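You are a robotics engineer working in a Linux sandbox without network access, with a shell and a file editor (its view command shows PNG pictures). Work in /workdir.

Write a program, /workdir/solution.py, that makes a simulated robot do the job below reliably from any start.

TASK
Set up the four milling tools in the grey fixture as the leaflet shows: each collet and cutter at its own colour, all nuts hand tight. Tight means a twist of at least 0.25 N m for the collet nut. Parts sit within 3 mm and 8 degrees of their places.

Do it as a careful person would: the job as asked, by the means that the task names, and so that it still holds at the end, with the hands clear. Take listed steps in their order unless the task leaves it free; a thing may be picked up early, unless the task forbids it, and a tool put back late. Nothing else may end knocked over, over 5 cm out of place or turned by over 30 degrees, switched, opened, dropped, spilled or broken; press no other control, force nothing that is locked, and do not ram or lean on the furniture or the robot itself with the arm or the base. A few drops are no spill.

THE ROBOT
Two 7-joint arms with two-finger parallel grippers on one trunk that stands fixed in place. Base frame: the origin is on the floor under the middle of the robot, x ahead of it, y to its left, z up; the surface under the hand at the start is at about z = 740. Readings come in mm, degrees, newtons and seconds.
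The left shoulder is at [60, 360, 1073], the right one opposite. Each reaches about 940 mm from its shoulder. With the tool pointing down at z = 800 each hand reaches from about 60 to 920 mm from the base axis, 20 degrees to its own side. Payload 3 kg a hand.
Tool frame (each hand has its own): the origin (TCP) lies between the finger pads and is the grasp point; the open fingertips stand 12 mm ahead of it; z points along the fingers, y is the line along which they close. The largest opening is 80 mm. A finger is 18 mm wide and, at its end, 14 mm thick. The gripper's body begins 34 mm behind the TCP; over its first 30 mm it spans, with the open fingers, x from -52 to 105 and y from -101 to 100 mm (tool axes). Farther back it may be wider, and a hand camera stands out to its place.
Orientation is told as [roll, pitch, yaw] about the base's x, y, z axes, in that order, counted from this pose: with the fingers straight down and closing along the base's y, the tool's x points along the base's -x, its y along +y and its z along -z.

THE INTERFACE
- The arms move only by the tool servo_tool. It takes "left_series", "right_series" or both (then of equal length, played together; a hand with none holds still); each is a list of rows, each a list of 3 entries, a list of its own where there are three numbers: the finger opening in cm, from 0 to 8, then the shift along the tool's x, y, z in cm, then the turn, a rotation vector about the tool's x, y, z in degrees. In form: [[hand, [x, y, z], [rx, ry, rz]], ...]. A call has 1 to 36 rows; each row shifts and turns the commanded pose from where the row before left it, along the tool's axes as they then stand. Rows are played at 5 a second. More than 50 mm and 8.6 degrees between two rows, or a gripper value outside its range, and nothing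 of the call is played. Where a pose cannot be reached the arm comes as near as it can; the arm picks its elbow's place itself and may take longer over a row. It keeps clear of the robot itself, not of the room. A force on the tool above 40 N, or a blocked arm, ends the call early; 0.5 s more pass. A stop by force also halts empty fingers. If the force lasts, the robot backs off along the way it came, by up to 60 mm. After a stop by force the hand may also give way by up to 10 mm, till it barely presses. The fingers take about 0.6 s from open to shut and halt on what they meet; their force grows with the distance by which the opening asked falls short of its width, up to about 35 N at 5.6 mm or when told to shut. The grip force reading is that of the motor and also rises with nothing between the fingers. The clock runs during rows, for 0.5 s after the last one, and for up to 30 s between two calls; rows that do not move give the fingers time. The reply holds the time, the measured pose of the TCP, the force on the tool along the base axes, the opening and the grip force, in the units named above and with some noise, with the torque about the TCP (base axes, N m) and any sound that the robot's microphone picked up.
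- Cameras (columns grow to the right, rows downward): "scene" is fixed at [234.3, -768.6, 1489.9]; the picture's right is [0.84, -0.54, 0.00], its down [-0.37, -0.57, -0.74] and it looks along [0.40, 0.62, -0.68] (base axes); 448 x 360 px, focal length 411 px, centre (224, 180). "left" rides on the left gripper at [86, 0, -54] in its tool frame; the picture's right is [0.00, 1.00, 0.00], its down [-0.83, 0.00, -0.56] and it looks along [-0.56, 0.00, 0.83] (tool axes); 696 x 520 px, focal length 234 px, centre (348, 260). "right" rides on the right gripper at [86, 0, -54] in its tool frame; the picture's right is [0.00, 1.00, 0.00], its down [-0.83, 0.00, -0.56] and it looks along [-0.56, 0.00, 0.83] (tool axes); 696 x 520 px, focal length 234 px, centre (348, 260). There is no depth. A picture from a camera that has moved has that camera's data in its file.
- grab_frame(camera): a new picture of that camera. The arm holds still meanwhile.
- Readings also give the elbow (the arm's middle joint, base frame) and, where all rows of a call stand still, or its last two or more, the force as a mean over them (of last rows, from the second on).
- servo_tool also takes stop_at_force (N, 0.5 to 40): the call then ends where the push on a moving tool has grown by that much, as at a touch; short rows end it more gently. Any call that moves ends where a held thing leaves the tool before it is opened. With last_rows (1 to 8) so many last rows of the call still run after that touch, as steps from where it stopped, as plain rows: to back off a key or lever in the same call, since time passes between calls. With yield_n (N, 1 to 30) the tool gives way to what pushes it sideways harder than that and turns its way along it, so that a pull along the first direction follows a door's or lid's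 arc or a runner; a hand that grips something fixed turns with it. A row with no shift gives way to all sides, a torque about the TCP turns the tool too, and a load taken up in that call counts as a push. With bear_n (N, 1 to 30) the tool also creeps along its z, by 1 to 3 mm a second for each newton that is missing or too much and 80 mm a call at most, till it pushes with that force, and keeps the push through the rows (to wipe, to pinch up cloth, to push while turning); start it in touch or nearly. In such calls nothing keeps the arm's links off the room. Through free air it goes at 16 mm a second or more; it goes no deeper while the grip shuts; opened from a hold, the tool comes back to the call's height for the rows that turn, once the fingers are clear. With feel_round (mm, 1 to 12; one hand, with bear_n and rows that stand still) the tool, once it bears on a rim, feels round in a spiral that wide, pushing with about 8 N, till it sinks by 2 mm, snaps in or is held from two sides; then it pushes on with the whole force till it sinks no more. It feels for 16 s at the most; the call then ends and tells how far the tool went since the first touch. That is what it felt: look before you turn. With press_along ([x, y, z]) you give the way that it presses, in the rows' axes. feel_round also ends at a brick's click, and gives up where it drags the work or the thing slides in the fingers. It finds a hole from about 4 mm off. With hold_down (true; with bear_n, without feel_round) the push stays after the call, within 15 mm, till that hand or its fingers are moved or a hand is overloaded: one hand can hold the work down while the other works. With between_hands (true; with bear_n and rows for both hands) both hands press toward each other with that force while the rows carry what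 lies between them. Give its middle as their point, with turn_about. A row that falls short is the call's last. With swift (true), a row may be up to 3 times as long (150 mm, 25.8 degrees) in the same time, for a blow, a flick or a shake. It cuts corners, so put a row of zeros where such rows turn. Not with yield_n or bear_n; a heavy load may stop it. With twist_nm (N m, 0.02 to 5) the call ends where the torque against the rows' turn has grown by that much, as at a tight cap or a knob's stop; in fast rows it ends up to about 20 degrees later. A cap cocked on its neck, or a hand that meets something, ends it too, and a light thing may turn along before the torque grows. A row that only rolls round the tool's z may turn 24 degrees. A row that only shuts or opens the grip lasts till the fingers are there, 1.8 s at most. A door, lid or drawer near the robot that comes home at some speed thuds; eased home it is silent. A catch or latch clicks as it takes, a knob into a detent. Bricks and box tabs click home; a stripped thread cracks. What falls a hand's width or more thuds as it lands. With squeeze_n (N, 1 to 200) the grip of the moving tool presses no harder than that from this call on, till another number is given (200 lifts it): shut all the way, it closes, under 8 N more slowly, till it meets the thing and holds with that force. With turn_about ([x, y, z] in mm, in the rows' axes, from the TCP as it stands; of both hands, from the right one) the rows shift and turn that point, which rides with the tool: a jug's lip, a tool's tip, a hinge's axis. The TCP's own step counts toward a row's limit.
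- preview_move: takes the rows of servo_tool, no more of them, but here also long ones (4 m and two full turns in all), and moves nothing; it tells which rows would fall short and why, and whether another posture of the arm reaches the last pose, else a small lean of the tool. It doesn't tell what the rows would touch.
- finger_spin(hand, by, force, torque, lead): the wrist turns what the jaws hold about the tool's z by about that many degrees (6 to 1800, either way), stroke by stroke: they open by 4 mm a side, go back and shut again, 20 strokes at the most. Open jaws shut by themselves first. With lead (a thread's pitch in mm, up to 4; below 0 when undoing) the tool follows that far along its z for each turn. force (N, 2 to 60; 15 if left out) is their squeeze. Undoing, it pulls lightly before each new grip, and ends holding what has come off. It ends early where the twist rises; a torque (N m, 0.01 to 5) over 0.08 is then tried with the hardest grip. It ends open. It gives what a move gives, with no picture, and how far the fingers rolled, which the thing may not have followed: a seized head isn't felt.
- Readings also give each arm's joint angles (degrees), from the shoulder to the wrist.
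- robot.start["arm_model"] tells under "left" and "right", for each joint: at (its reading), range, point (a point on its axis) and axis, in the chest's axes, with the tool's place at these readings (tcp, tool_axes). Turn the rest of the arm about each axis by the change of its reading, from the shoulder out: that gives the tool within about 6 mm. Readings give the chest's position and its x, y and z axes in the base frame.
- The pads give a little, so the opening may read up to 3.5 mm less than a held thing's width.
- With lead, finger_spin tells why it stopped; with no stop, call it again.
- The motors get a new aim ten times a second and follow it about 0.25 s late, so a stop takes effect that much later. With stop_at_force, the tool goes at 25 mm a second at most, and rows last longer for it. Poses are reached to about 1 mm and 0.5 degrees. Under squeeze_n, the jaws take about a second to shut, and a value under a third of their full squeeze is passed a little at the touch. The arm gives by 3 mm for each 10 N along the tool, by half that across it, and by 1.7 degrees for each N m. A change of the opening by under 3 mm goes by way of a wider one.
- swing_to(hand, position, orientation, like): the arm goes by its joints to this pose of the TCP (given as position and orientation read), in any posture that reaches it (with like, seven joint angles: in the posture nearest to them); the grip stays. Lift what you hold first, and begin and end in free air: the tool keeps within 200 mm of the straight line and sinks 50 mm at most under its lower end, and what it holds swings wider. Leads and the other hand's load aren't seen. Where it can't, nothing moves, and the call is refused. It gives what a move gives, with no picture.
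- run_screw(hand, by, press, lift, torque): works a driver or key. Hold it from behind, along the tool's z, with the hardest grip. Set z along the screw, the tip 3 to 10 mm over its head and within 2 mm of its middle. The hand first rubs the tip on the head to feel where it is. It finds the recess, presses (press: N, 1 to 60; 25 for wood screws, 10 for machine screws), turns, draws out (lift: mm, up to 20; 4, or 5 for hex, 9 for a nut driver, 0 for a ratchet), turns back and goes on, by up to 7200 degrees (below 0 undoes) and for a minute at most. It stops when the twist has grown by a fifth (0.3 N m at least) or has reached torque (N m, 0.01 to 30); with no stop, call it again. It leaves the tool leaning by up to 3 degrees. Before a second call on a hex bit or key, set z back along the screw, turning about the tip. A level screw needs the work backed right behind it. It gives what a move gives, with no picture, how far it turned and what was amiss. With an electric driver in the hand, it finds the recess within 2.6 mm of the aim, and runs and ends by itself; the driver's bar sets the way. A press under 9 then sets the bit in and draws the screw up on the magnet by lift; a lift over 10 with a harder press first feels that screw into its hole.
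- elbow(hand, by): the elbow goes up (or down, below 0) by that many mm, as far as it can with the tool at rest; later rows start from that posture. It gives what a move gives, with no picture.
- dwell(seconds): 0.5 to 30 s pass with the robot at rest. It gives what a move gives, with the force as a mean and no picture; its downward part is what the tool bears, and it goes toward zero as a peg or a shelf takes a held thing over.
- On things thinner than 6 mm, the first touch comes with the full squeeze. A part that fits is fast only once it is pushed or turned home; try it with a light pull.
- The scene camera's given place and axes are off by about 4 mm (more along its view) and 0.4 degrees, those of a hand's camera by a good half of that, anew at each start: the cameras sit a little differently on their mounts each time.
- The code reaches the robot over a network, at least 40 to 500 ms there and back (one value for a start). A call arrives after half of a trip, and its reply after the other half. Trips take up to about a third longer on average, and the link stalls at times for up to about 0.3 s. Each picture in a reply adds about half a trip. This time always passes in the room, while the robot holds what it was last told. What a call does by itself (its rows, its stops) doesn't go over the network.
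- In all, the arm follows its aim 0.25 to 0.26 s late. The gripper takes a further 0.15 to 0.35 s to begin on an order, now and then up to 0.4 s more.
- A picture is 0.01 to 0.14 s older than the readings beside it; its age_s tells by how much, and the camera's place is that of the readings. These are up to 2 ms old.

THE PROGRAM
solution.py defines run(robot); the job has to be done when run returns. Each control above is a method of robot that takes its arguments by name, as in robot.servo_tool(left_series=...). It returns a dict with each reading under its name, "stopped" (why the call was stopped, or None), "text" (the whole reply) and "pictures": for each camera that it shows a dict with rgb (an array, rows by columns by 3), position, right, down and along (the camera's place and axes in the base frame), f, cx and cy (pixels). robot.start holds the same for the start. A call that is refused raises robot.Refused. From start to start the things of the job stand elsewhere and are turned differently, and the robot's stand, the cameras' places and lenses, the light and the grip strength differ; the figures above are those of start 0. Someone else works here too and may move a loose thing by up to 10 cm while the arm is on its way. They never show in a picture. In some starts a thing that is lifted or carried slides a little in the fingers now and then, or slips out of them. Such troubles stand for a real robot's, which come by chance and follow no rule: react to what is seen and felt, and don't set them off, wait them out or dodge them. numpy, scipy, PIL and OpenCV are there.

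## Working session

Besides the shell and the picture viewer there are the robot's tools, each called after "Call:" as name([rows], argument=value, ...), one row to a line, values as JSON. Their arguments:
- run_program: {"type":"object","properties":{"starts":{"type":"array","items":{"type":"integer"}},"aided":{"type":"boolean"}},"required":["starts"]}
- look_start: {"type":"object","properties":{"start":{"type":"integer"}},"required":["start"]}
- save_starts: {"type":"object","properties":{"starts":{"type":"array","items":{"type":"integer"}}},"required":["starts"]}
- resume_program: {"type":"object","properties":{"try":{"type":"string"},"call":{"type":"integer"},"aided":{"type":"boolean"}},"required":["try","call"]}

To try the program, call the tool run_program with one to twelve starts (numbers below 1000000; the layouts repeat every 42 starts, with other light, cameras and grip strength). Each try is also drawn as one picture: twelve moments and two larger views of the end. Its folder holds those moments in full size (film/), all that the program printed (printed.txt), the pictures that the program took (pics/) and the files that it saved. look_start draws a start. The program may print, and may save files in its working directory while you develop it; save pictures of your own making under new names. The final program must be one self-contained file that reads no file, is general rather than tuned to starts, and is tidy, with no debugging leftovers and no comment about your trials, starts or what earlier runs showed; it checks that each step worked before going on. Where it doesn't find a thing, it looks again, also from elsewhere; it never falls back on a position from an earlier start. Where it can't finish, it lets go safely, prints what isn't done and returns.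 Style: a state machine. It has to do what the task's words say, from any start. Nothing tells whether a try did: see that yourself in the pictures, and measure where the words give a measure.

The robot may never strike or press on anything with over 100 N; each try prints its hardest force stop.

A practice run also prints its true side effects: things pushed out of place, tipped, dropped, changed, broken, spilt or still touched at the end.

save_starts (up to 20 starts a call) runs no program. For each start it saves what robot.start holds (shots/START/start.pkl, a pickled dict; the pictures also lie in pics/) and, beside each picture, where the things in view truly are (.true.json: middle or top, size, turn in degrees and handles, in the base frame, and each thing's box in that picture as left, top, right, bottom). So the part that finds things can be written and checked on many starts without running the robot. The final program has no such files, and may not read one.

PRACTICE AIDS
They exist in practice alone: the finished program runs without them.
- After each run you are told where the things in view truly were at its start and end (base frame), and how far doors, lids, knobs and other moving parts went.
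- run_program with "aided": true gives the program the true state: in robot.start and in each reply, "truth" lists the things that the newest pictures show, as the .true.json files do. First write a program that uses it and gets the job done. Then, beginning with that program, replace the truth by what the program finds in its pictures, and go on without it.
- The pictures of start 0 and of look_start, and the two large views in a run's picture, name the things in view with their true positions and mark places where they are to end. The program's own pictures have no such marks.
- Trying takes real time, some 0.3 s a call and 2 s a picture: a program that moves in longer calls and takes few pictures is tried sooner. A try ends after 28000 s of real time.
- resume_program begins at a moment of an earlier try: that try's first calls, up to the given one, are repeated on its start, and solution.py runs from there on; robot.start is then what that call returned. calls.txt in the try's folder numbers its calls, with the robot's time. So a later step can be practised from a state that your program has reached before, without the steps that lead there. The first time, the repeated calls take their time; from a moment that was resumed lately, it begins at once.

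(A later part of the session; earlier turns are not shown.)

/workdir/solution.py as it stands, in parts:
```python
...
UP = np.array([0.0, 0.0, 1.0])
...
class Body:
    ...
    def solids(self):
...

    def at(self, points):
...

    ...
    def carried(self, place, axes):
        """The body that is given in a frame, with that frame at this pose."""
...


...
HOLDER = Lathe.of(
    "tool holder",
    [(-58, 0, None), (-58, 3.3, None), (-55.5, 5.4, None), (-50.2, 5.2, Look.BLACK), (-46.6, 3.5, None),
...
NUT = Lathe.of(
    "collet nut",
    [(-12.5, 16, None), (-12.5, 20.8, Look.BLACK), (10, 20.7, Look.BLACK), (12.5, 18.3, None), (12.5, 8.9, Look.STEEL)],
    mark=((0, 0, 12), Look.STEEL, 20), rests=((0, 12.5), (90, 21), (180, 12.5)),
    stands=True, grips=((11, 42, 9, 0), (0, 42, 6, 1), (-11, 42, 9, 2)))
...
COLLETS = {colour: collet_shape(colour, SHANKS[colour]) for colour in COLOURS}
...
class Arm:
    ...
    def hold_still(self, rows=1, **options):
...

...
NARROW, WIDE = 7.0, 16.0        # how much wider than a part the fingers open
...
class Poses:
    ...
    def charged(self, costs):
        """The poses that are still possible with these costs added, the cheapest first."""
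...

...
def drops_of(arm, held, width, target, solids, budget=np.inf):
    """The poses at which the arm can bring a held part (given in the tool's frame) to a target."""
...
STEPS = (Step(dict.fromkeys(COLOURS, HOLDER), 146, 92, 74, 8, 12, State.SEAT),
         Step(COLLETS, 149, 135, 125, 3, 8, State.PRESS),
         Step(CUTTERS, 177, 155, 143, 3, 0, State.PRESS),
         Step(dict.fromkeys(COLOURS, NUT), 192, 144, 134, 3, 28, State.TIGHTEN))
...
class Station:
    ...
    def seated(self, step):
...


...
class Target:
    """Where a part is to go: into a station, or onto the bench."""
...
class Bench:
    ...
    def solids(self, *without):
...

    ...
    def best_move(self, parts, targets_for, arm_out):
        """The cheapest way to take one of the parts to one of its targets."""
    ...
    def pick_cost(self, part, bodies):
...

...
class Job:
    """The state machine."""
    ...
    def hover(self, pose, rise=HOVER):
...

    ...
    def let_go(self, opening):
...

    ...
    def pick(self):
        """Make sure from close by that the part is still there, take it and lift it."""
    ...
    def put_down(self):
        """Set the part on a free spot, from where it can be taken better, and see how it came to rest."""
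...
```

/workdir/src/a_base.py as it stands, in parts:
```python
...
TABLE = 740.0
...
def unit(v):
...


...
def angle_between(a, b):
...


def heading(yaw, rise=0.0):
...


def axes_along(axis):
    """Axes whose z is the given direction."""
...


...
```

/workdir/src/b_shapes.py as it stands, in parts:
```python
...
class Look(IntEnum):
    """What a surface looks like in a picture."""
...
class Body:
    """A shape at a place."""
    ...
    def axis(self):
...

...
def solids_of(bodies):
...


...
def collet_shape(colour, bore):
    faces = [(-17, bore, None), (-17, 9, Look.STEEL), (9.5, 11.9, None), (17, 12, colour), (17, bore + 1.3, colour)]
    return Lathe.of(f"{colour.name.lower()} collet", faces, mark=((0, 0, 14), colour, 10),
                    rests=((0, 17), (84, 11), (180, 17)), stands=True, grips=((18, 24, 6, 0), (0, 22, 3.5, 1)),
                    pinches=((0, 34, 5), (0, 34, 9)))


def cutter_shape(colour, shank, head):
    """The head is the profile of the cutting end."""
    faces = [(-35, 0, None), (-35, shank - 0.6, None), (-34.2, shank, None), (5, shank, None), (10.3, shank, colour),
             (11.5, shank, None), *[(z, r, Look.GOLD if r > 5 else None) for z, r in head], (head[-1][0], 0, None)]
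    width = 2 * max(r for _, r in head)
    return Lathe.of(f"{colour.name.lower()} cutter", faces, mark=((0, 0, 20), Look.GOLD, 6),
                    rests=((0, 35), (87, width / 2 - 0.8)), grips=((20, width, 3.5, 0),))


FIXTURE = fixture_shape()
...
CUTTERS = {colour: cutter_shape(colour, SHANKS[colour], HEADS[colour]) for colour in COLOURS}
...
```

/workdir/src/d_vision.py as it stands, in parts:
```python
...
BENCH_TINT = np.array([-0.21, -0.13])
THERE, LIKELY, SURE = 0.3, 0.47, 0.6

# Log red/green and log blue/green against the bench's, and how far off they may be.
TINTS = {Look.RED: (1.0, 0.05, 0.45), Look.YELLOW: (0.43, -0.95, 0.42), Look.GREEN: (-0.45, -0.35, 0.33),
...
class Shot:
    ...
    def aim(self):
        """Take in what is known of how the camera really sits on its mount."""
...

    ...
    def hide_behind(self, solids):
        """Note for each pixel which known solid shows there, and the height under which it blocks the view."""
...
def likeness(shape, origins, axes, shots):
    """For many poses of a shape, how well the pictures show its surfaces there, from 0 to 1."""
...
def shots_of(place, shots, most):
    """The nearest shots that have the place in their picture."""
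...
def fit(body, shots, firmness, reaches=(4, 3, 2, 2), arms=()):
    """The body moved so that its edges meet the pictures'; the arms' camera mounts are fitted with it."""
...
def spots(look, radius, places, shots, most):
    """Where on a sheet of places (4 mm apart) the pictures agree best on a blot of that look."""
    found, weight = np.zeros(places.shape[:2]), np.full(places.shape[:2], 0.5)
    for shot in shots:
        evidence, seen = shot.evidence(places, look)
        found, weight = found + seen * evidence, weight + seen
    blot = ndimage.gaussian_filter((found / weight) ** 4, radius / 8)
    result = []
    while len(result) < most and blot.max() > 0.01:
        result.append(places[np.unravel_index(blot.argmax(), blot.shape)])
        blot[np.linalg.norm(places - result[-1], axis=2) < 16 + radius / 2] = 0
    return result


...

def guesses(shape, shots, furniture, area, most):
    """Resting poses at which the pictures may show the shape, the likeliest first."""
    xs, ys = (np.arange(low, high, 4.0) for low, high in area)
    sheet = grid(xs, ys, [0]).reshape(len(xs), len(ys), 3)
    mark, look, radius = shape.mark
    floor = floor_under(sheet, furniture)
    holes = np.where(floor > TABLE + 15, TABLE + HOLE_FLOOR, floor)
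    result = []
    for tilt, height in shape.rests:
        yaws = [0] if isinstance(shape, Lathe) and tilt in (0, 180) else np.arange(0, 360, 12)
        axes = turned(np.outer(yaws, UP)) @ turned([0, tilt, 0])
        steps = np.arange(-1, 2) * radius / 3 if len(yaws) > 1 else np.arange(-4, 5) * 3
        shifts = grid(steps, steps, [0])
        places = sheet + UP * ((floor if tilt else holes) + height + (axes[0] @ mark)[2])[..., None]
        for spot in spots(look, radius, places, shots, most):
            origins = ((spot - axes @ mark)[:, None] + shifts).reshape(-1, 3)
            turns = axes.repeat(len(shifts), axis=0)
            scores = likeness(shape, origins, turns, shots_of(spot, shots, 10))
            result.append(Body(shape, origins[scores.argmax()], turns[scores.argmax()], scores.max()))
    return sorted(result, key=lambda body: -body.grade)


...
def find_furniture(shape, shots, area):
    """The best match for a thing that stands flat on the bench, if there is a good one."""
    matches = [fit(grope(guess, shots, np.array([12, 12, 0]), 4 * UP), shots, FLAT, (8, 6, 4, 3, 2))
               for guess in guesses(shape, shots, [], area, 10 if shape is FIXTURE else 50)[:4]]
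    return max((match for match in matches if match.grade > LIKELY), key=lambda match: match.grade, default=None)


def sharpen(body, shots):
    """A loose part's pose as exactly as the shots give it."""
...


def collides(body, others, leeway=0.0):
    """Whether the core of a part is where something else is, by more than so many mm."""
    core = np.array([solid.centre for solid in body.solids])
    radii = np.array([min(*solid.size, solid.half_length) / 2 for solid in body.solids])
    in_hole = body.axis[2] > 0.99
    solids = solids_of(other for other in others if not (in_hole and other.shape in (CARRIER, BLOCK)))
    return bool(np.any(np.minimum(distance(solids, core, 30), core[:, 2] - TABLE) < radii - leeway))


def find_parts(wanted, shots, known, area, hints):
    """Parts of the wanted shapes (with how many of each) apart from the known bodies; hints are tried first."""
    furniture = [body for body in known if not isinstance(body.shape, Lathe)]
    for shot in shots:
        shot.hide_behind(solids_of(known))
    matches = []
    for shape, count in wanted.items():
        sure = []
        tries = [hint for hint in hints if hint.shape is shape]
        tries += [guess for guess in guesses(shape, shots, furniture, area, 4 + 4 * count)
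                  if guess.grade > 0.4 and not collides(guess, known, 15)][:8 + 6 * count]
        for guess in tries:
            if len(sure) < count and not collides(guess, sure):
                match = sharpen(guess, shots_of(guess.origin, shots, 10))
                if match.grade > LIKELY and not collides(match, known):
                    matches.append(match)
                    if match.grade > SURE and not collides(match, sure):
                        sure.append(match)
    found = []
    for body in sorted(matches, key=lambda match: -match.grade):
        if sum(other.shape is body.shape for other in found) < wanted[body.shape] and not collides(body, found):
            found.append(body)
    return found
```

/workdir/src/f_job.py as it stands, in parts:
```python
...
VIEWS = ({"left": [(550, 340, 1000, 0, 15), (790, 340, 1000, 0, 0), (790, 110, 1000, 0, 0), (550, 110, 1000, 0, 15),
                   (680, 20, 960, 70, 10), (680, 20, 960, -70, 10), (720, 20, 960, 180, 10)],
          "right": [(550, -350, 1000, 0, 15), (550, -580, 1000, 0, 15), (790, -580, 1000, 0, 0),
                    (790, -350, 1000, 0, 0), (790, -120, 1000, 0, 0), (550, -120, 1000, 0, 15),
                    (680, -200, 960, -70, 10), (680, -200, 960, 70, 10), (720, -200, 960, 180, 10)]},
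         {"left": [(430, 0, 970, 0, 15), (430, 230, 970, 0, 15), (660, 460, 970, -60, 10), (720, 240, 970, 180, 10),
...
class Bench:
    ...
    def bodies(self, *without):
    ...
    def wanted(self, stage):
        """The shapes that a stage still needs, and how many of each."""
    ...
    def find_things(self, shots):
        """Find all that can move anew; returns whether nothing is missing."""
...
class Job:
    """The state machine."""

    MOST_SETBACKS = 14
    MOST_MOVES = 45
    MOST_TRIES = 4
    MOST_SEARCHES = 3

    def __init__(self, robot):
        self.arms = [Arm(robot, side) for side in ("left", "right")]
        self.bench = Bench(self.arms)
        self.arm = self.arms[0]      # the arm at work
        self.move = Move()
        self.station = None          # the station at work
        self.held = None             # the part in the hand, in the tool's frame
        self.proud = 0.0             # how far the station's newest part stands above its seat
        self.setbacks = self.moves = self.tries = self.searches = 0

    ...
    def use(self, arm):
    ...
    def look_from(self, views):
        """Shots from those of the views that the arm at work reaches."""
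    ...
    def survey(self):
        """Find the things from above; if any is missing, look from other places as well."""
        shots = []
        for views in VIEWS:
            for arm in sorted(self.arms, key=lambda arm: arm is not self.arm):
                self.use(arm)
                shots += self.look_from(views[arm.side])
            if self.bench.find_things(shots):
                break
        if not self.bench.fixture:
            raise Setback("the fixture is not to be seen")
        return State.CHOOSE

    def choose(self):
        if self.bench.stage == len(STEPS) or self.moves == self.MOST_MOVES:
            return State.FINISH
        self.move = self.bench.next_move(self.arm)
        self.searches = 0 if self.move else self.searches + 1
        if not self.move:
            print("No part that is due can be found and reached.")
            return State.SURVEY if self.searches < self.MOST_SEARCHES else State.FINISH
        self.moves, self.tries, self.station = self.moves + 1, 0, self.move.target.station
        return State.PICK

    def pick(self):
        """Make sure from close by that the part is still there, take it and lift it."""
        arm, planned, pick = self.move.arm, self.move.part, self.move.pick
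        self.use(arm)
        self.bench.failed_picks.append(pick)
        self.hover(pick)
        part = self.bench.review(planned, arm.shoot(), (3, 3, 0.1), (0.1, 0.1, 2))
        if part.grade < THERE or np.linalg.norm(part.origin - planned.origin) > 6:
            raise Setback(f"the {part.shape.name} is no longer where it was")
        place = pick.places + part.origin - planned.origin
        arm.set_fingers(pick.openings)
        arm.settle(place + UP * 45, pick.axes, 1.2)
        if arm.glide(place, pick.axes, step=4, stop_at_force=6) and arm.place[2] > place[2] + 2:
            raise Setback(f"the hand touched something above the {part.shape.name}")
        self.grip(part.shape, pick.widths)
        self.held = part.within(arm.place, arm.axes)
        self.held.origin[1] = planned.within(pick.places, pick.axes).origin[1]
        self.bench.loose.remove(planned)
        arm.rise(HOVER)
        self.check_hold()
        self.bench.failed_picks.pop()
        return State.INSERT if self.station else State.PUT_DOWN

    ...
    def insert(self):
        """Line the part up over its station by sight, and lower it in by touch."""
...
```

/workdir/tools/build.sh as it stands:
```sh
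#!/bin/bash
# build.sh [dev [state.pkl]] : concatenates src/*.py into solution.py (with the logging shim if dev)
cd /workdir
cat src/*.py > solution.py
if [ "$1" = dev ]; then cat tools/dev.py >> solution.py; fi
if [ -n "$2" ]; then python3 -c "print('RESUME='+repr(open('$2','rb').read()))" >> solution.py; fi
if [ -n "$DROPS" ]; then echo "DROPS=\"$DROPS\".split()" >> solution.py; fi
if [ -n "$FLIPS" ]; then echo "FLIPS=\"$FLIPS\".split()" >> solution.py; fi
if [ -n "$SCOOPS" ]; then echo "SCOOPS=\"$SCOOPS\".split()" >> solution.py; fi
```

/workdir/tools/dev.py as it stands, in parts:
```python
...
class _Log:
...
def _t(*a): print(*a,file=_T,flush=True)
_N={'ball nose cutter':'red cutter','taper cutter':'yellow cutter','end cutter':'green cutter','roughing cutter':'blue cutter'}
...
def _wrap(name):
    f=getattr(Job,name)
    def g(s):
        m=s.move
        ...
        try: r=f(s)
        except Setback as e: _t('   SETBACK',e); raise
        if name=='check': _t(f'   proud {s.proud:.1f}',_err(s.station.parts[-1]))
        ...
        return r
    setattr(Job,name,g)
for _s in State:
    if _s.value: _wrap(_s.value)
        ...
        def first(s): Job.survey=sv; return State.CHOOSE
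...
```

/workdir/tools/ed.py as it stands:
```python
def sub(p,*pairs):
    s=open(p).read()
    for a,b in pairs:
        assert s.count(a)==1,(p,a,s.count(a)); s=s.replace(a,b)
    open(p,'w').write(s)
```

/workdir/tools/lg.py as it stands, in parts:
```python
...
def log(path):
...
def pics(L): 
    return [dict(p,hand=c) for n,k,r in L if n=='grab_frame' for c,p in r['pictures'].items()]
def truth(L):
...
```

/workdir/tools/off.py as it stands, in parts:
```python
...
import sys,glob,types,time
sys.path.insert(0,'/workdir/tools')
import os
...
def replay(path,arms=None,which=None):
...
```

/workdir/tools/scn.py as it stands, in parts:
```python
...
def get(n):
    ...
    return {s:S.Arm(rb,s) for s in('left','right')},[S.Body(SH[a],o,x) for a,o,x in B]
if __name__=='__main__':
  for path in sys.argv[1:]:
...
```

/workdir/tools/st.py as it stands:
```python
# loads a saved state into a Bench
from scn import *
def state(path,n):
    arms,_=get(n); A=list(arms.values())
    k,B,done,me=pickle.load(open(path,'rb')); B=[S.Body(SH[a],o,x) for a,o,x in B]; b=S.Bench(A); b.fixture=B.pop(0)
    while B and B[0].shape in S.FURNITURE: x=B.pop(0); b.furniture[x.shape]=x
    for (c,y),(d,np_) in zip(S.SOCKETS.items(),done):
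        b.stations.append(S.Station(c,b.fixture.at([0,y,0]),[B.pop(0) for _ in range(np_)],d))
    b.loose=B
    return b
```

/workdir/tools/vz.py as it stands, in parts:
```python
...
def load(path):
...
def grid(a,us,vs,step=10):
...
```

View /workdir/runs/027_start55/film.png

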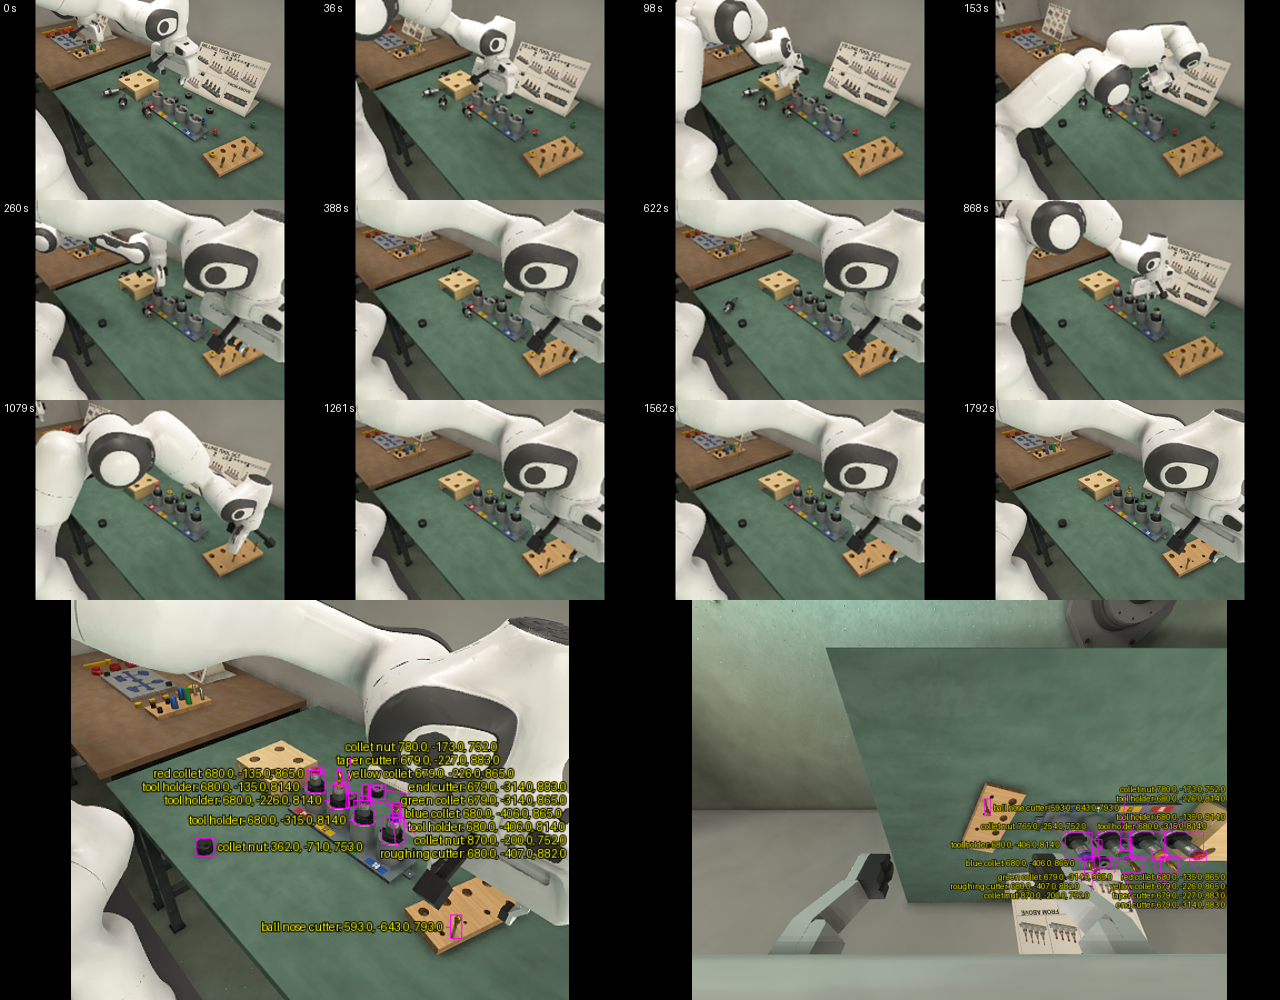

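```bash
cd /workdir && ls -la runs/*/log.pkl | awk '{print $5,$9}'; cat tools/lg.py; python3 - <<'EOF'
import sys; sys.path.insert(0,'tools')
from ed import sub
sub('src/d_vision.py',
('''    """Where on a sheet of places (4 mm apart) the pictures agree best on a blot of that look."""
    found, weight = np.zeros(places.shape[:2]), np.full(places.shape[:2], 0.5)
''','''    """Where in a grid of places the pictures agree best on a blot of that look."""
    found, weight = np.zeros(places.shape[:-1]), np.full(places.shape[:-1], 0.5)
'''),
("""    blot = ndimage.gaussian_filter((found / weight) ** 4, radius / 8)
""","""    blot = ndimage.gaussian_filter((found / weight) ** 4, radius / 2 / SPACING)
"""),
("blot[np.linalg.norm(places - result[-1], axis=2) < 16 + radius / 2] = 0","blot[np.linalg.norm(places - result[-1], axis=-1) < 16 + radius / 2] = 0"),
('''def guesses(shape, shots, furniture, area, most):
    """Resting poses at which the pictures may show the shape, the likeliest first."""
    xs, ys = (np.arange(low, high, 4.0) for low, high in area)
    sheet = grid(xs, ys, [0]).reshape(len(xs), len(ys), 3)
''','''def places_over(area, heights):
    xs, ys = (np.arange(low, high, SPACING) for low, high in area)
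    return grid(xs, ys, heights).reshape(len(xs), len(ys), len(heights), 3)


def likeliest(shape, spot, axes, shifts, shots):
    """Of the poses with these axes and the shape's mark so far from the spot, the one that looks most like it."""
    origins = ((spot - axes @ shape.mark[0])[:, None] + shifts).reshape(-1, 3)
    turns = axes.repeat(len(shifts), axis=0)
    scores = likeness(shape, origins, turns, shots_of(spot, shots, 10))
    return Body(shape, origins[scores.argmax()], turns[scores.argmax()], scores.max())


def guesses(shape, shots, furniture, area, most):
    """Resting poses at which the pictures may show the shape, the likeliest first."""
    sheet = places_over(area, [0])
'''),
("""        shifts = grid(steps, steps, [0])
""",""),
("""        for spot in spots(look, radius, places, shots, most):
            origins = ((spot - axes @ mark)[:, None] + shifts).reshape(-1, 3)
            turns = axes.repeat(len(shifts), axis=0)
            scores = likeness(shape, origins, turns, shots_of(spot, shots, 10))
            result.append(Body(shape, origins[scores.argmax()], turns[scores.argmax()], scores.max()))
    return sorted(result, key=lambda body: -body.grade)
""","""        result += [likeliest(shape, spot, axes, grid(steps, steps, [0]), shots)
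                   for spot in spots(look, radius, places, shots, most)]
    return sorted(result, key=lambda body: -body.grade)


def wild_guesses(shape, shots, area, most):
    \"\"\"Poses at any height and tilt at which the pictures may show a part, as when it has fallen against something.\"\"\"
    _, look, radius = shape.mark
    places = places_over(area, TABLE + np.arange(4, 140, 2 * SPACING))
    axes = np.array([axes_along(heading(yaw, rise)) for rise in range(-80, 81, 16)
                     for yaw in np.arange(0, 360, 16 / np.cos(np.radians(rise)))])
    shifts = grid(*[[-radius / 3, 0, radius / 3]] * 3)
    return [likeliest(shape, spot, axes, shifts, shots) for spot in spots(look, radius, places, shots, most)]
"""),
("THERE, LIKELY, SURE = 0.3, 0.47, 0.6\n","THERE, LIKELY, SURE = 0.3, 0.47, 0.6\nSPACING = 4.0                   # of the places at which things are looked for\n"))
EOF
cat > /tmp/q4.py <<'EOF'
import sys; sys.path.insert(0,'/workdir/tools')
from st import *
path='/workdir/runs/027_start55'
L=log(path); idx=[i for i,(n,k,r) in enumerate(L) if n=='grab_frame']; which=[j for j,i in enumerate(idx) if 610<i<=661]
L,arms,shots=replay(path,which=which); b=state(path+'/state0661.pkl',13)
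me=pickle.load(open(path+'/state0661.pkl','rb'))[3]
for a,m in zip(arms.values(),me): a.mount_error=m
known=[x for x in b.bodies() if 'cutter' not in x.shape.name or x not in b.loose]
for s in shots: s.aim(); s.hide_behind(S.solids_of(known))
area=S.BENCH+b.fixture.origin[:2,None]
for c in (S.Look.RED,S.Look.YELLOW):
    t0=time.time(); G=S.wild_guesses(S.CUTTERS[c],shots,area,6); print(time.time()-t0)
    for g in G:
        m=S.sharpen(g,S.shots_of(g.origin,shots,10)); print(g.origin,g.axis,round(g.grade,2),'->',m.origin,m.axis,round(m.grade,2),S.collides(m,known))
EOF
cd tools; python3 /tmp/q4.py
```

```text
7748708 runs/011_start1/log.pkl
8017995 runs/011_start12/log.pkl
7780259 runs/011_start13/log.pkl
8119436 runs/011_start15/log.pkl
7744213 runs/011_start18/log.pkl
7852794 runs/011_start2/log.pkl
7637572 runs/011_start24/log.pkl
8130645 runs/011_start32/log.pkl
7603380 runs/011_start35/log.pkl
7716737 runs/011_start38/log.pkl
7978268 runs/011_start4/log.pkl
8060619 runs/011_start41/log.pkl
34519161 runs/013_start24/log.pkl
24538474 runs/014_start1/log.pkl
353446 runs/015_start1/log.pkl
423512 runs/016_start1/log.pkl
34553506 runs/017_start12/log.pkl
37199704 runs/026_start46/log.pkl
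100537734 runs/027_start55/log.pkl
import pickle,cv2,numpy as np
def log(path):
    out=[]
    with open(path if path.endswith('.pkl') else path+'/log.pkl','rb') as f:
        while True:
            try: n,k,r=pickle.load(f)
            except EOFError: break
            for p in r.get('pictures',{}).values(): p['rgb']=cv2.imdecode(p['rgb'],1)
            out.append((n,k,r))
    return out
def pics(L): 
    return [dict(p,hand=c) for n,k,r in L if n=='grab_frame' for c,p in r['pictures'].items()]
def truth(L):
    out=[]
    for n,k,r in L:
        for t in r.get('truth',[]) or []:
            if not any(o['name']==t['name'] and np.linalg.norm(np.subtract(o['centre'],t['centre']))<3 for o in out): out.append(t)
    return out
1.6231117248535156
[ 763.34 -682.82  782.02] [-0.15  0.41  0.9 ] 0.54 -> [ 764.73 -681.46  779.05] [-0.3   0.39  0.87] 0.48 True
[ 592.03 -641.1   796.3 ] [ 0.02 -0.17  0.98] 0.68 -> [ 592.77 -642.77  795.06] [-0. -0.  1.] 0.71 False
[ 596.18 -571.98  743.14] [0.61 0.27 0.74] 0.5 -> [ 595.37 -582.75  742.33] [0.58 0.61 0.54] 0.45 True
[ 572.18 -627.98  743.14] [0.61 0.27 0.74] 0.48 -> [ 573.93 -637.91  740.28] [0.48 0.56 0.68] 0.4 True
[ 764.54 -684.02  805.7 ] [-0.01  0.17 -0.98] 0.42 -> [ 760.81 -675.06  817.41] [-0.11  0.07 -0.99] 0.41 False
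[ 763.17 -674.52  799.14] [-0.54  0.4   0.74] 0.47 -> [ 764.95 -684.44  791.02] [-0.35  0.56  0.75] 0.44 False
1.6895074844360352
[ 754.51 -663.75  812.86] [ 0.19 -0.64 -0.74] 0.8 -> [ 753.36 -665.65  814.39] [ 0.3  -0.47 -0.83] 0.56 False
[ 586.94 -637.97  831.98] [ 0.37 -0.23 -0.9 ] 0.71 -> [ 587.23 -638.31  830.99] [ 0.27 -0.32 -0.91] 0.5 False
[ 603.08 -578.71  751.4 ] [0.47 0.71 0.53] 0.56 -> [ 598.1  -574.09  748.54] [0.62 0.75 0.23] 0.0 True
[ 593.47 -627.48  743.14] [-0.65  0.15  0.74] 0.53 -> [ 592.97 -630.32  738.97] [-0.39  0.34  0.86] 0.42 True
[ 748.52 -674.64  796.6 ] [ 0.79 -0.3  -0.53] 0.71 -> [ 745.01 -666.94  806.93] [ 0.78 -0.41 -0.46] 0.49 False
[ 761.17 -674.52  799.14] [-0.54  0.4   0.74] 0.8 -> [ 761.24 -679.51  795.78] [-0.3   0.54  0.79] 0.54 False
```

```bash
cd /workdir/tools && cat > wild.py <<'EOF'
# how well the free search alone finds the parts of cached scenes
from scn import *
from collections import defaultdict
def test(n,kinds):
    L,arms,shots=replay(f'/workdir/runs/011_start{n}',which=range(16)); _,F=get(n)
    for x in shots: x.hide_behind(F[0].solids)
    S.fit(F[0],shots,S.FLAT,(8,6,4,3,2,2),list(arms.values()))
    out=[]
    for p in F[4:]:
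        if p.shape.name.split()[-1] not in kinds: continue
        known=[b for b in F if b is not p]
        for x in shots: x.hide_behind(S.solids_of(known))
        area=p.origin[:2,None]+[-100,100]
        ref=S.sharpen(p,S.shots_of(p.origin,shots,10))
        M=[S.sharpen(g,S.shots_of(g.origin,shots,10)) for g in S.wild_guesses(p.shape,shots,area,4) if g.grade>0.4]
        M=[m for m in M if np.linalg.norm(m.origin-p.origin)<50]
        m=max(M,key=lambda m:m.grade,default=None)
        if m is None: out.append(f'{p.shape.name[0]}{p.shape.name.split()[-1][:2]}:none'); continue
        e,a=np.linalg.norm(m.origin-p.origin),S.angle_between(m.axis,p.axis)
        out.append(f'{p.shape.name[0]}{p.shape.name.split()[-1][:2]}:{ref.grade*100:.0f}/{m.grade*100:.0f}'+(f'**{e:.0f},{a:.0f}' if e>2.5 or a>6 else ''))
    print(n,*out,flush=True)
if __name__=='__main__':
    for n in sys.argv[2:]: test(int(n),sys.argv[1].split(','))
EOF
(python3 wild.py cutter,collet,nut,holder 1 4 13 > /tmp/w1.txt &); time python3 wild.py cutter,collet,nut,holder 15 24 35; sleep 5; cat /tmp/w1.txt
```

```text
15 tho:73/73 tho:74/74 tho:72/73 tho:73/72 cnu:75/76 cnu:75/75 cnu:73/74 cnu:72/74 rco:62/53**13,62 yco:65/65 gco:60/55**6,24 bco:59/57 ycu:70/58**9,29 gcu:67/66 rcu:65/66 bcu:65/65
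24 tho:69/69 tho:66/66 tho:67/68 tho:69/68 cnu:71/71 cnu:67/67 cnu:65/66 cnu:66/67 gco:60/60 bco:57/58 rco:58/59 yco:56/56 ycu:64/47**34,136 rcu:64/63 bcu:55/56 gcu:53/55
35 tho:69/70 tho:69/70 tho:69/69 tho:67/67 cnu:71/71 cnu:71/72 cnu:70/72 cnu:68/68 rco:62/62 gco:61/59 bco:60/53**14,59 yco:57/58 ycu:67/57**10,37 gcu:63/63 bcu:61/62 rcu:64/65
1 tho:70/70 tho:67/68 tho:66/66 tho:65/65 cnu:70/71 cnu:68/69 cnu:67/67 cnu:66/67 yco:60/60 rco:60/60 gco:61/61 bco:63/66 ycu:68/50**36,173 rcu:67/67 gcu:62/62 bcu:60/60
4 tho:71/71 tho:70/70 tho:71/70 tho:68/68 cnu:70/70 cnu:71/71 cnu:69/69 cnu:69/69 rco:61/41**17,71 bco:59/50**20,79 gco:61/61 yco:59/59 rcu:67/67 ycu:65/51**9,31 gcu:61/61 bcu:58/58
13 tho:72/72 tho:72/72 tho:69/69 tho:67/69 cnu:76/76 cnu:75/76 cnu:71/73 cnu:72/73 bco:64/45**15,85 rco:62/62 gco:62/64 yco:56/50**9,55 ycu:70/52**20,40 gcu:65/65 rcu:62/63 bcu:61/62
real	1m7.092s
user	1m5.358s
sys	0m1.263s
```

```bash
cd /workdir && cp -r src /tmp/src_before && python3 - <<'EOF'
import sys; sys.path.insert(0,'tools')
from ed import sub
sub('src/b_shapes.py',
("(9.5, 11.9, None), (17, 12, colour)","(9.5, 11.9, Look.ANY), (17, 12, colour)"),
("(5, shank, None), (10.3, shank, colour),","(5, shank, Look.ANY), (10.3, shank, colour),"))
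EOF
cd tools; (python3 wild.py cutter,collet 1 4 13 > /tmp/w1.txt &); time python3 wild.py cutter,collet 15 24 35; sleep 3; cat /tmp/w1.txt
```

```text
15 rco:62/54**6,8 yco:66/66 gco:62/58**5,19 bco:63/62 ycu:66/54**9,29 gcu:64/63 rcu:62/63 bcu:62/62
24 gco:60/61 bco:58/60 rco:57/57**3,13 yco:57/56 ycu:61/46**33,138 rcu:60/60 bcu:54/54 gcu:53/55
35 rco:60/55**5,21 gco:61/61 bco:60/49**11,69 yco:58/56 ycu:63/55**10,35 gcu:60/61 bcu:60/60 rcu:61/60
1 yco:60/61 rco:61/62 gco:61/61 bco:66/68 ycu:64/50**35,179 rcu:63/63 gcu:60/60 bcu:58/58
4 rco:62/62 bco:60/51**11,43 gco:61/61 yco:59/60 rcu:65/65 ycu:61/51**10,24 gcu:61/61 bcu:57/57
13 bco:64/47**11,73 rco:63/63 gco:62/64 yco:55/56 ycu:66/51**28,161 gcu:65/64 rcu:61/62 bcu:59/60
real	0m26.683s
user	0m25.235s
sys	0m1.145s
```

```bash
cd /workdir && cp /tmp/src_before/b_shapes.py src/ && python3 - <<'EOF'
import sys; sys.path.insert(0,'tools')
from ed import sub
sub('src/d_vision.py',
("""    axes = np.array([axes_along(heading(yaw, rise)) for rise in range(-80, 81, 16)
                     for yaw in np.arange(0, 360, 16 / np.cos(np.radians(rise)))])
    shifts = grid(*[[-radius / 3, 0, radius / 3]] * 3)
    return [likeliest(shape, spot, axes, shifts, shots) for spot in spots(look, radius, places, shots, most)]
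""","""    axes = np.array([axes_along(heading(yaw, rise)) for rise in range(-80, 81, 16)
                     for yaw in np.arange(0, 360, 16 / np.cos(np.radians(rise)))])
    ways = np.vstack([np.eye(3), -np.eye(3), unit(grid(*[[-1, 1]] * 3))])
    sectors, shifts = (axes[:, :, 2] @ ways.T).argmax(axis=1), grid(*[[-radius / 3, 0, radius / 3]] * 3)
    return [likeliest(shape, spot, axes[sectors == sector], shifts, shots)
            for spot, sector in product(spots(look, radius, places, shots, most), range(len(ways)))]
"""))
sub('tools/wild.py',("S.wild_guesses(p.shape,shots,area,4) if g.grade>0.4]","sorted(S.wild_guesses(p.shape,shots,area,4),key=lambda g:-g.grade)[:24] if g.grade>0.4]"))
EOF
cd tools; (python3 wild.py cutter,collet 1 4 13 > /tmp/w1.txt &); time python3 wild.py cutter,collet 15 24 35; sleep 3; cat /tmp/w1.txt
```

```text
15 rco:62/63 yco:65/65 gco:60/61 bco:59/59 ycu:70/72 gcu:67/68 rcu:65/66 bcu:65/65
24 gco:60/60 bco:57/58 rco:58/59 yco:56/56 ycu:64/64 rcu:64/64 bcu:55/56 gcu:53/56
35 rco:62/62 gco:61/61 bco:60/54**6,25 yco:57/58 ycu:67/67 gcu:63/63 bcu:61/62 rcu:64/65
1 yco:60/60 rco:60/60 gco:61/61 bco:63/67 ycu:68/68 rcu:67/67 gcu:62/62 bcu:60/60
4 rco:61/61 bco:59/59 gco:61/61 yco:59/59 rcu:67/67 ycu:65/65 gcu:61/62 bcu:58/59
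real	0m56.290s
user	0m55.684s
sys	0m0.266s
```

```bash
cd /workdir && python3 - <<'EOF'
import sys; sys.path.insert(0,'tools')
from ed import sub
sub('src/d_vision.py',
('''def guesses(shape, shots, furniture, area, most):
    """Resting poses at which the pictures may show the shape, the likeliest first."""
''','''def guesses(shape, shots, furniture, area, most):
    """Resting poses at which the pictures may show the shape."""
'''),
("""                   for spot in spots(look, radius, places, shots, most)]
    return sorted(result, key=lambda body: -body.grade)
""","""                   for spot in spots(look, radius, places, shots, most)]
    return result
"""),
("""               for guess in guesses(shape, shots, [], area, 10 if shape is FIXTURE else 50)[:4]]
""","""               for guess in best_first(guesses(shape, shots, [], area, 10 if shape is FIXTURE else 50))[:4]]
"""),
("""def places_over(area, heights):""","""def best_first(bodies):
    return sorted(bodies, key=lambda body: -body.grade)


def places_over(area, heights):"""),
("    in_hole = body.axis[2] > 0.99\n","    in_hole = abs(body.axis[2]) > 0.7\n"),
('''def find_parts(wanted, shots, known, area, hints):
    """Parts of the wanted shapes (with how many of each) apart from the known bodies; hints are tried first."""
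    furniture = [body for body in known if not isinstance(body.shape, Lathe)]
    for shot in shots:
        shot.hide_behind(solids_of(known))
    matches = []
    for shape, count in wanted.items():
        sure = []
        tries = [hint for hint in hints if hint.shape is shape]
        tries += [guess for guess in guesses(shape, shots, furniture, area, 4 + 4 * count)
                  if guess.grade > 0.4 and not collides(guess, known, 15)][:8 + 6 * count]
        for guess in tries:
            if len(sure) < count and not collides(guess, sure):
                match = sharpen(guess, shots_of(guess.origin, shots, 10))
                if match.grade > LIKELY and not collides(match, known):
                    matches.append(match)
                    if match.grade > SURE and not collides(match, sure):
                        sure.append(match)
    found = []
    for body in sorted(matches, key=lambda match: -match.grade):
''','''def matches_of(shape, count, shots, known, area, hints):
    """Where the pictures show a part: hints are tried, then resting poses, then any, till enough are sure."""
    furniture = [body for body in known if not isinstance(body.shape, Lathe)]
    matches, sure = [], []

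    def try_out(poses, most, handicap=0.0):
        for pose in [pose for pose in poses if not collides(pose, known, 15) and not collides(pose, sure)][:most]:
            if len(sure) < count and not collides(pose, sure):
                match = sharpen(pose, shots_of(pose.origin, shots, 10))
                match.grade -= handicap
                if match.grade > LIKELY and not collides(match, known):
                    matches.append(match)
                    if match.grade > SURE and not collides(match, sure):
                        sure.append(match)

    try_out([hint for hint in hints if hint.shape is shape], None)
    if len(sure) < count:
        try_out(best_first(guesses(shape, shots, furniture, area, 4 + 4 * count), 0.4), 8 + 6 * count)
    if len(sure) < count:
        try_out(best_first(wild_guesses(shape, shots, area, 4 + count), 0.4), 24, 0.04)
    return matches


def find_parts(wanted, shots, known, area, hints):
    """Parts of the wanted shapes (with how many of each), apart from the known bodies."""
    for shot in shots:
        shot.hide_behind(solids_of(known))
    matches = [match for shape, count in wanted.items() for match in matches_of(shape, count, shots, known, area, hints)]
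    found = []
    for body in best_first(matches):
'''),
("""def best_first(bodies):
    return sorted(bodies, key=lambda body: -body.grade)
""","""def best_first(bodies, least=0.0):
    return sorted((body for body in bodies if body.grade > least), key=lambda body: -body.grade)
"""))
sub('src/f_job.py',
('''        """Find the things from above; if any is missing, look from other places as well."""
        shots = []
        for views in VIEWS:
            for arm in sorted(self.arms, key=lambda arm: arm is not self.arm):
                self.use(arm)
                shots += self.look_from(views[arm.side])
            if self.bench.find_things(shots):
                break
''','''        """Find the things from above; if any is missing or the last search did not help, look from elsewhere too."""
        shots, aside = [], np.r_[25 * heading(137 * self.searches) * min(self.searches, 1), 0, 0]
        self.searches += 1
        for views in VIEWS:
            for arm in sorted(self.arms, key=lambda arm: arm is not self.arm):
                self.use(arm)
                shots += self.look_from(views[arm.side] + aside)
            if self.bench.find_things(shots) and self.searches < 3:
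                break
'''),
("""        self.searches = 0 if self.move else self.searches + 1
""",""),
("""        self.bench.loose.remove(planned)
""","""        self.bench.loose.remove(planned)
        self.searches = 0
"""),
("    MOST_SEARCHES = 3\n","    MOST_SEARCHES = 4\n"),
("self.setbacks = self.moves = self.tries = self.searches = 0","self.searches = 0            # surveys since a part was last taken\n        self.setbacks = self.moves = self.tries = 0"))
EOF
cd tools; sed -i 's/; rej+=getattr(S.find_parts,.last.,\[\])//' ev.py; (python3 ev.py ../runs/011_start{1,2,4,12,13,15} > /tmp/e1.txt &); python3 ev.py ../runs/011_start{18,24,32,35,38,41}; sleep 20; cat /tmp/e1.txt
```

```text
011_start18 31s 0.59 0.73 0.70 0.59     0.3:69 1.0:59 1.4:69 0.3:69 0.5:59 0.9:67 0.6:70 0.7:61 0.7:64 1.0:72 0.3:60 1.4:59 0.5:71 1.0:73 0.8:71 0.9:68 | FP
011_start24 40s 0.58 0.70 0.68 0.63     0.8:66 0.3:58 0.7:63 1.0:67 0.3:56 1.1:64 0.7:69 0.7:60 0.6:53 1.0:68 0.4:56 0.8:56 1.1:71 0.8:67 0.8:67 0.7:65 | FP
011_start32 16s 0.60 0.69 0.74 0.59     1.1:70 1.4:64 1.6:72 0.5:73 0.8:64 1.6:78 1.3:65 1.3:63 1.8:74 0.7:67 1.1:63 1.6:72 1.1:71 1.4:73 1.0:75 1.2:74 | FP
011_start35 21s 0.59 0.71 0.68 0.60     0.4:69 0.9:62 0.9:64 0.8:69 1.3:57 1.1:67 0.8:69 1.1:61 0.8:63 1.2:67 0.9:60 1.2:61 1.3:71 1.5:67 1.0:70 1.6:71 | FP
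011_start38 36s 0.60 0.72 0.66 0.60     1.2:71 0.1:60 0.7:66 1.6:68 1.1:67 1.1:75 1.1:60 0.3:57 1.4:69 0.2:54 0.3:59 1.2:72 1.3:73 0.8:70 0.5:66 0.9:59 | FP
011_start41 31s 0.59 0.75 0.66 0.58     1.0:71 0.9:59 1.2:64 0.8:68 1.0:62 0.8:66 0.7:69 0.4:60 1.9:66 0.6:73 0.8:57 1.5:59 0.9:78 0.5:75 0.5:72 0.9:74 | FP
011_start1 26s 0.59 0.64 0.72 0.59     0.3:66 1.1:60 0.3:67 0.7:70 0.6:60 0.8:68 1.5:65 0.3:61 0.1:62 1.0:67 0.8:65 0.6:60 0.4:68 0.8:70 1.0:67 0.8:66 | FP
011_start2 28s 0.59 0.67 0.70 0.55     1.1:59 1.1:62 1.6:71 1.0:66 1.0:62 1.3:70 1.4:67 1.3:59 1.6:68 0.6:67 0.8:59 1.1:64 0.6:71 0.7:68 0.9:74 0.7:74 | FP
011_start4 27s 0.60 0.72 0.70 0.62     1.0:72 0.9:61 1.3:67 0.6:71 0.4:59 1.1:65 0.5:71 0.4:61 1.2:61 0.7:69 0.8:59 0.9:58 0.5:70 0.9:71 1.3:69 1.5:69 | FP
011_start12 18s 0.60 0.68 0.69 0.60     0.6:66 0.3:61 0.5:72 0.8:67 0.3:62 0.6:71 0.5:55 0.6:64 0.8:69 0.3:68 0.6:63 0.5:64 0.7:72 0.5:72 0.8:73 0.8:70 | FP
011_start13 18s 0.61 0.71 0.71 0.63     0.4:69 0.9:62 1.0:62 0.9:72 1.7:56 1.3:70 1.0:71 1.1:62 1.3:65 0.6:67 1.6:64 0.5:61 1.0:72 1.4:75 0.5:71 1.4:76 | FP
011_start15 24s 0.59 0.74 0.68 0.62     1.1:73 0.9:62 1.4:65 1.1:74 0.7:64 1.5:70 1.7:73 1.5:60 1.1:68 1.4:72 0.9:57 1.5:65 0.9:72 1.5:73 1.5:75 1.1:75 | FP
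```

```bash
cd /workdir && cat > tools/exp.py <<'EOF'

# ---- drop experiment
def _experiment(job):
    b=job.bench; rng=np.random.default_rng(SEED); lost=[]; OUT=open('cases.pkl','wb')
    stage_of=lambda p:[i for i,s in enumerate(STEPS) if p.shape in s.shapes.values()][0]
    home={p:p.origin.copy() for p in b.loose}
    real=[list(st.parts) for st in b.stations]
    def centre(p,t): return p.at([0,0,t['size'][2]/2-35]) if 'cutter' in t['name'] else p.origin
    def truths():
        T=list(_L.grab_frame(camera='scene')['truth'])
        for t in _L.grab_frame(camera=job.arm.side)['truth']:
            if not any(o['name']==t['name'] and np.linalg.norm(np.subtract(o['centre'],t['centre']))<4 for o in T): T.append(t)
        return T
    def refresh(dropped,h):
        T=[t for t in truths() if t['name']!='tool holder']; keep=[]
        for p in b.loose:
            m=[t for t in T if _N.get(t['name'],t['name'])==p.shape.name and np.linalg.norm(centre(p,t)-t['centre'])<5]
            if m: T.remove(m[0])
            if m or not any(_N.get(t['name'],t['name'])==p.shape.name for t in T) or (p.shape is NUT and len([t for t in T if t['name']=='collet nut'])==0): keep.append(p)
        T=[t for t in T if _N.get(t['name'],t['name']) in SHP and not any(np.linalg.norm(np.subtract(t['centre'],l))<5 for l in lost)]
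        gone=[p for p in b.loose if p not in keep]; b.loose=keep; res=None
        if not any(_N.get(t['name'],t['name'])==dropped.name for t in T): _t('  NOT IN TRUTH',dropped.name)
        for t in T:
            sh=SHP[_N.get(t['name'],t['name'])]; c=np.array(t['centre'],float)
            if c[2]<730: _t('  OFF TABLE',t['name'],c); lost.append(c); continue
            job.use(job.arms[int(c[1]<30)])
            shots=job.look_from([(*(c[:2]+d),990,yaw,10) for d,yaw in (((-90,70),0),((-90,-70),0),((60,-60),70),((60,60),-70),((70,0),180))])
            f=find_parts({sh:1},shots,b.bodies(),c[:2,None]+[-120,120],[])
            e=np.linalg.norm(centre(f[0],t)-c) if f else 99; a=abs(angle_between(f[0].axis,UP)-t['tilt']) if f else 99
            _t(f"  LANDED #{_L.n} {sh.name} rel",c-b.fixture.origin,'tilt',t['tilt'],'yaw',t['yaw'],f'seen e={e:.1f} a={a:.0f} g={f[0].grade if f else 0:.2f}','' if e<4 and a<12 else 'VISIONFAIL')
            if f and e<15:
                b.loose+=f; home[f[0]]=h if sh is dropped else next((home[g] for g in gone if g.shape is sh),c)
                if sh is dropped: res=f[0]
            else: lost.append(c)
        return res
    SHP={s.name:s for s in [NUT,*COLLETS.values(),*CUTTERS.values()]}
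    stuck=[]; part=None; again=0; t0=_tm.time()
    for cycle in range(200):
        if _tm.time()-t0>LIMIT: break
        try:
            if part is None or part not in b.loose or again>3:
                c=[p for p in b.loose if p not in stuck]
                if not c: break
                w=np.array([{1:1.5,2:2.5,3:0.7}[stage_of(p)]*(30 if p.axis[2]<-.9 else 1) for p in c]); part=c[rng.choice(len(c),p=w/w.sum())]; again=0
            k=stage_of(part); step=STEPS[k]; free=[s for s in b.stations if step.shapes[s.colour] is part.shape]; st=free[rng.integers(len(free))]
            for s in b.stations: s.parts=[s.seated(x) for x in STEPS[:k+(s is not st and rng.random()<.5)]]
            direct=b.best_move([part],lambda p,a:[Target(st.foot+UP*(step.caught-2),station=st)],job.arm)
            m=direct
            if direct.cost>=10:
                aside=b.best_move([part],b.spots_for,job.arm)
                if aside.cost+6<direct.cost: m=aside
            _t(f'#{_L.n} t={_L.last["t"]:.0f} {part.shape.name}',part.origin-b.fixture.origin,f'tilt {angle_between(part.axis,UP):.0f} cost {m.cost:.0f}',('STUCK' if not m else f'w{m.pick.widths:.0f} '+('direct' if m is direct else f'aside {m.target.tilt}')))
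            if not m:
                _pk.dump((_L.n,[(x.shape.name,x.origin,x.axes) for x in b.bodies(part)+[part]]),OUT); OUT.flush()
                stuck.append(part); part=None; continue
            job.move,job.station=m,m.target.station; h=home[part]; again+=1
            Job.pick.__wrapped__(job)
            for s,r in zip(b.stations,real): s.parts=list(r)
            if m is not direct:
                n=len(b.loose); job.put_down(); part=b.loose[-1] if len(b.loose)>n else refresh(part.shape,h)
                if part: home[part]=h
                continue
            f=0 if rng.random()<0.4 else rng.uniform(0.1,0.93); p=h+f*(st.foot-h)
            p[2]=h[2]+rng.uniform(40,75) if f==0 else 740+step.mouth+30
            for up in (0,25,50,90):
                D=drops_of(job.arm,job.held,m.pick.widths,Target(p+UP*up),b.solids())
                if len(D): job.hover(D.charged(np.abs(D.postures-job.arm.posture).max(axis=1)/60)[0],0); break
            _t(f'  DROP f={f:.2f}',job.held.carried(job.arm.place,job.arm.axes).origin-b.fixture.origin)
            job.let_go(job.arm.width+25); job.arm.hold_still(6)
            part=refresh(part.shape,h); again=0
            if part and rng.random()<0.6 and np.isfinite(c0:=b.pick_cost(part,b.bodies(part))) and c0<5: part=None
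        except Setback as e:
            _t('  SETBACK',e); job.let_go(job.arm.width+WIDE); part=refresh(part.shape,home.get(part,part.origin)) or part
        finally:
            for s,r in zip(b.stations,real): s.parts=list(r)
Job.run=_experiment
EOF
python3 - <<'EOF'
import sys; sys.path.insert(0,'/workdir/tools')
from ed import sub
sub('/workdir/tools/dev.py',("    setattr(Job,name,g)\n","    g.__wrapped__=f; setattr(Job,name,g)\n"))
EOF
tools/build.sh dev runs/026_start46/state0467.pkl && cat tools/exp.py >> solution.py && echo "SEED=1; LIMIT=2400" >> solution.py && python3 -m py_compile solution.py && sed -n 465,470p runs/026_start46/calls.txt
```

```text
465 917.8 s servo_tool
466 923.4 s servo_tool
467 924.9 s servo_tool
468 931.5 s swing_to
469 932.8 s servo_tool
470 933.8 s servo_tool
```

Call:
resume_program(try="026_start46", call=467, aided=true)

```text
start 46: the program ran to its end; ended at 3491 s after 1513 calls; force stops 0; side effects: tool nut3 was dropped, not set down; tool cutter3 was dropped, not set down; tool collet3 was dropped, not set down; tool collet2 was dropped, not set down; tool collet1 was dropped, not set down; tool nut1 was dropped, not set down; picture: runs/028_start46/film.png
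truly, at the start (base frame, mm): tool holder middle [819.0, 172.0, 763.0], turned -93.0 degrees; red collet middle [740.0, -167.0, 757.0], turned 58.0 degrees; ball nose cutter middle [630.0, -393.0, 779.0], turned 179.0 degrees; tool holder middle [807.0, 359.0, 763.0], turned -11.0 degrees; yellow collet middle [560.0, -237.0, 757.0], turned 69.0 degrees; taper cutter middle [750.0, -396.0, 781.0], turned 179.0 degrees; tool holder middle [517.0, 179.0, 762.0], turned -6.0 degrees; green collet middle [816.0, -281.0, 757.0], turned 173.0 degrees; end cutter middle [570.0, -392.0, 781.0], turned 179.0 degrees; tool holder middle [436.0, 247.0, 763.0], turned 178.0 degrees; blue collet middle [552.0, -167.0, 757.0], turned 173.0 degrees; roughing cutter middle [690.0, -394.0, 780.0], turned 179.0 degrees; collet nut middle [726.0, 79.0, 752.0], turned 40.0 degrees; collet nut middle [840.0, 2.0, 752.0], turned -56.0 degrees; collet nut middle [713.0, -72.0, 752.0], turned -96.0 degrees; collet nut middle [823.0, -217.0, 752.0], turned 172.0 degrees
truly, at the end (base frame, mm): tool holder middle [630.0, 24.0, 814.0], turned 91.0 degrees; red collet middle [742.0, -167.0, 757.0], turned -112.0 degrees; ball nose cutter middle [729.0, -37.0, 745.0], turned 82.0 degrees; tool holder middle [630.0, -66.0, 814.0], turned 90.0 degrees; yellow collet middle [552.0, -143.0, 751.0], turned 44.0 degrees; taper cutter middle [701.0, -226.0, 776.0], turned -148.0 degrees; tool holder middle [630.0, 115.0, 814.0], turned 88.0 degrees; green collet middle [533.0, -104.0, 751.0], turned 99.0 degrees; end cutter middle [568.0, -469.0, 746.0], turned -129.0 degrees; tool holder middle [630.0, -155.0, 814.0], turned 89.0 degrees; blue collet middle [531.0, -203.0, 751.0], turned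 158.0 degrees; roughing cutter middle [646.0, -493.0, 747.0], turned 45.0 degrees; collet nut middle [725.0, 78.0, 752.0], turned 40.0 degrees; collet nut middle [380.0, 123.0, 753.0], turned -154.0 degrees; collet nut middle [639.0, -64.0, 885.0], turned 84.0 degrees; collet nut middle [533.0, 57.0, 752.0], turned 104.0 degrees
```

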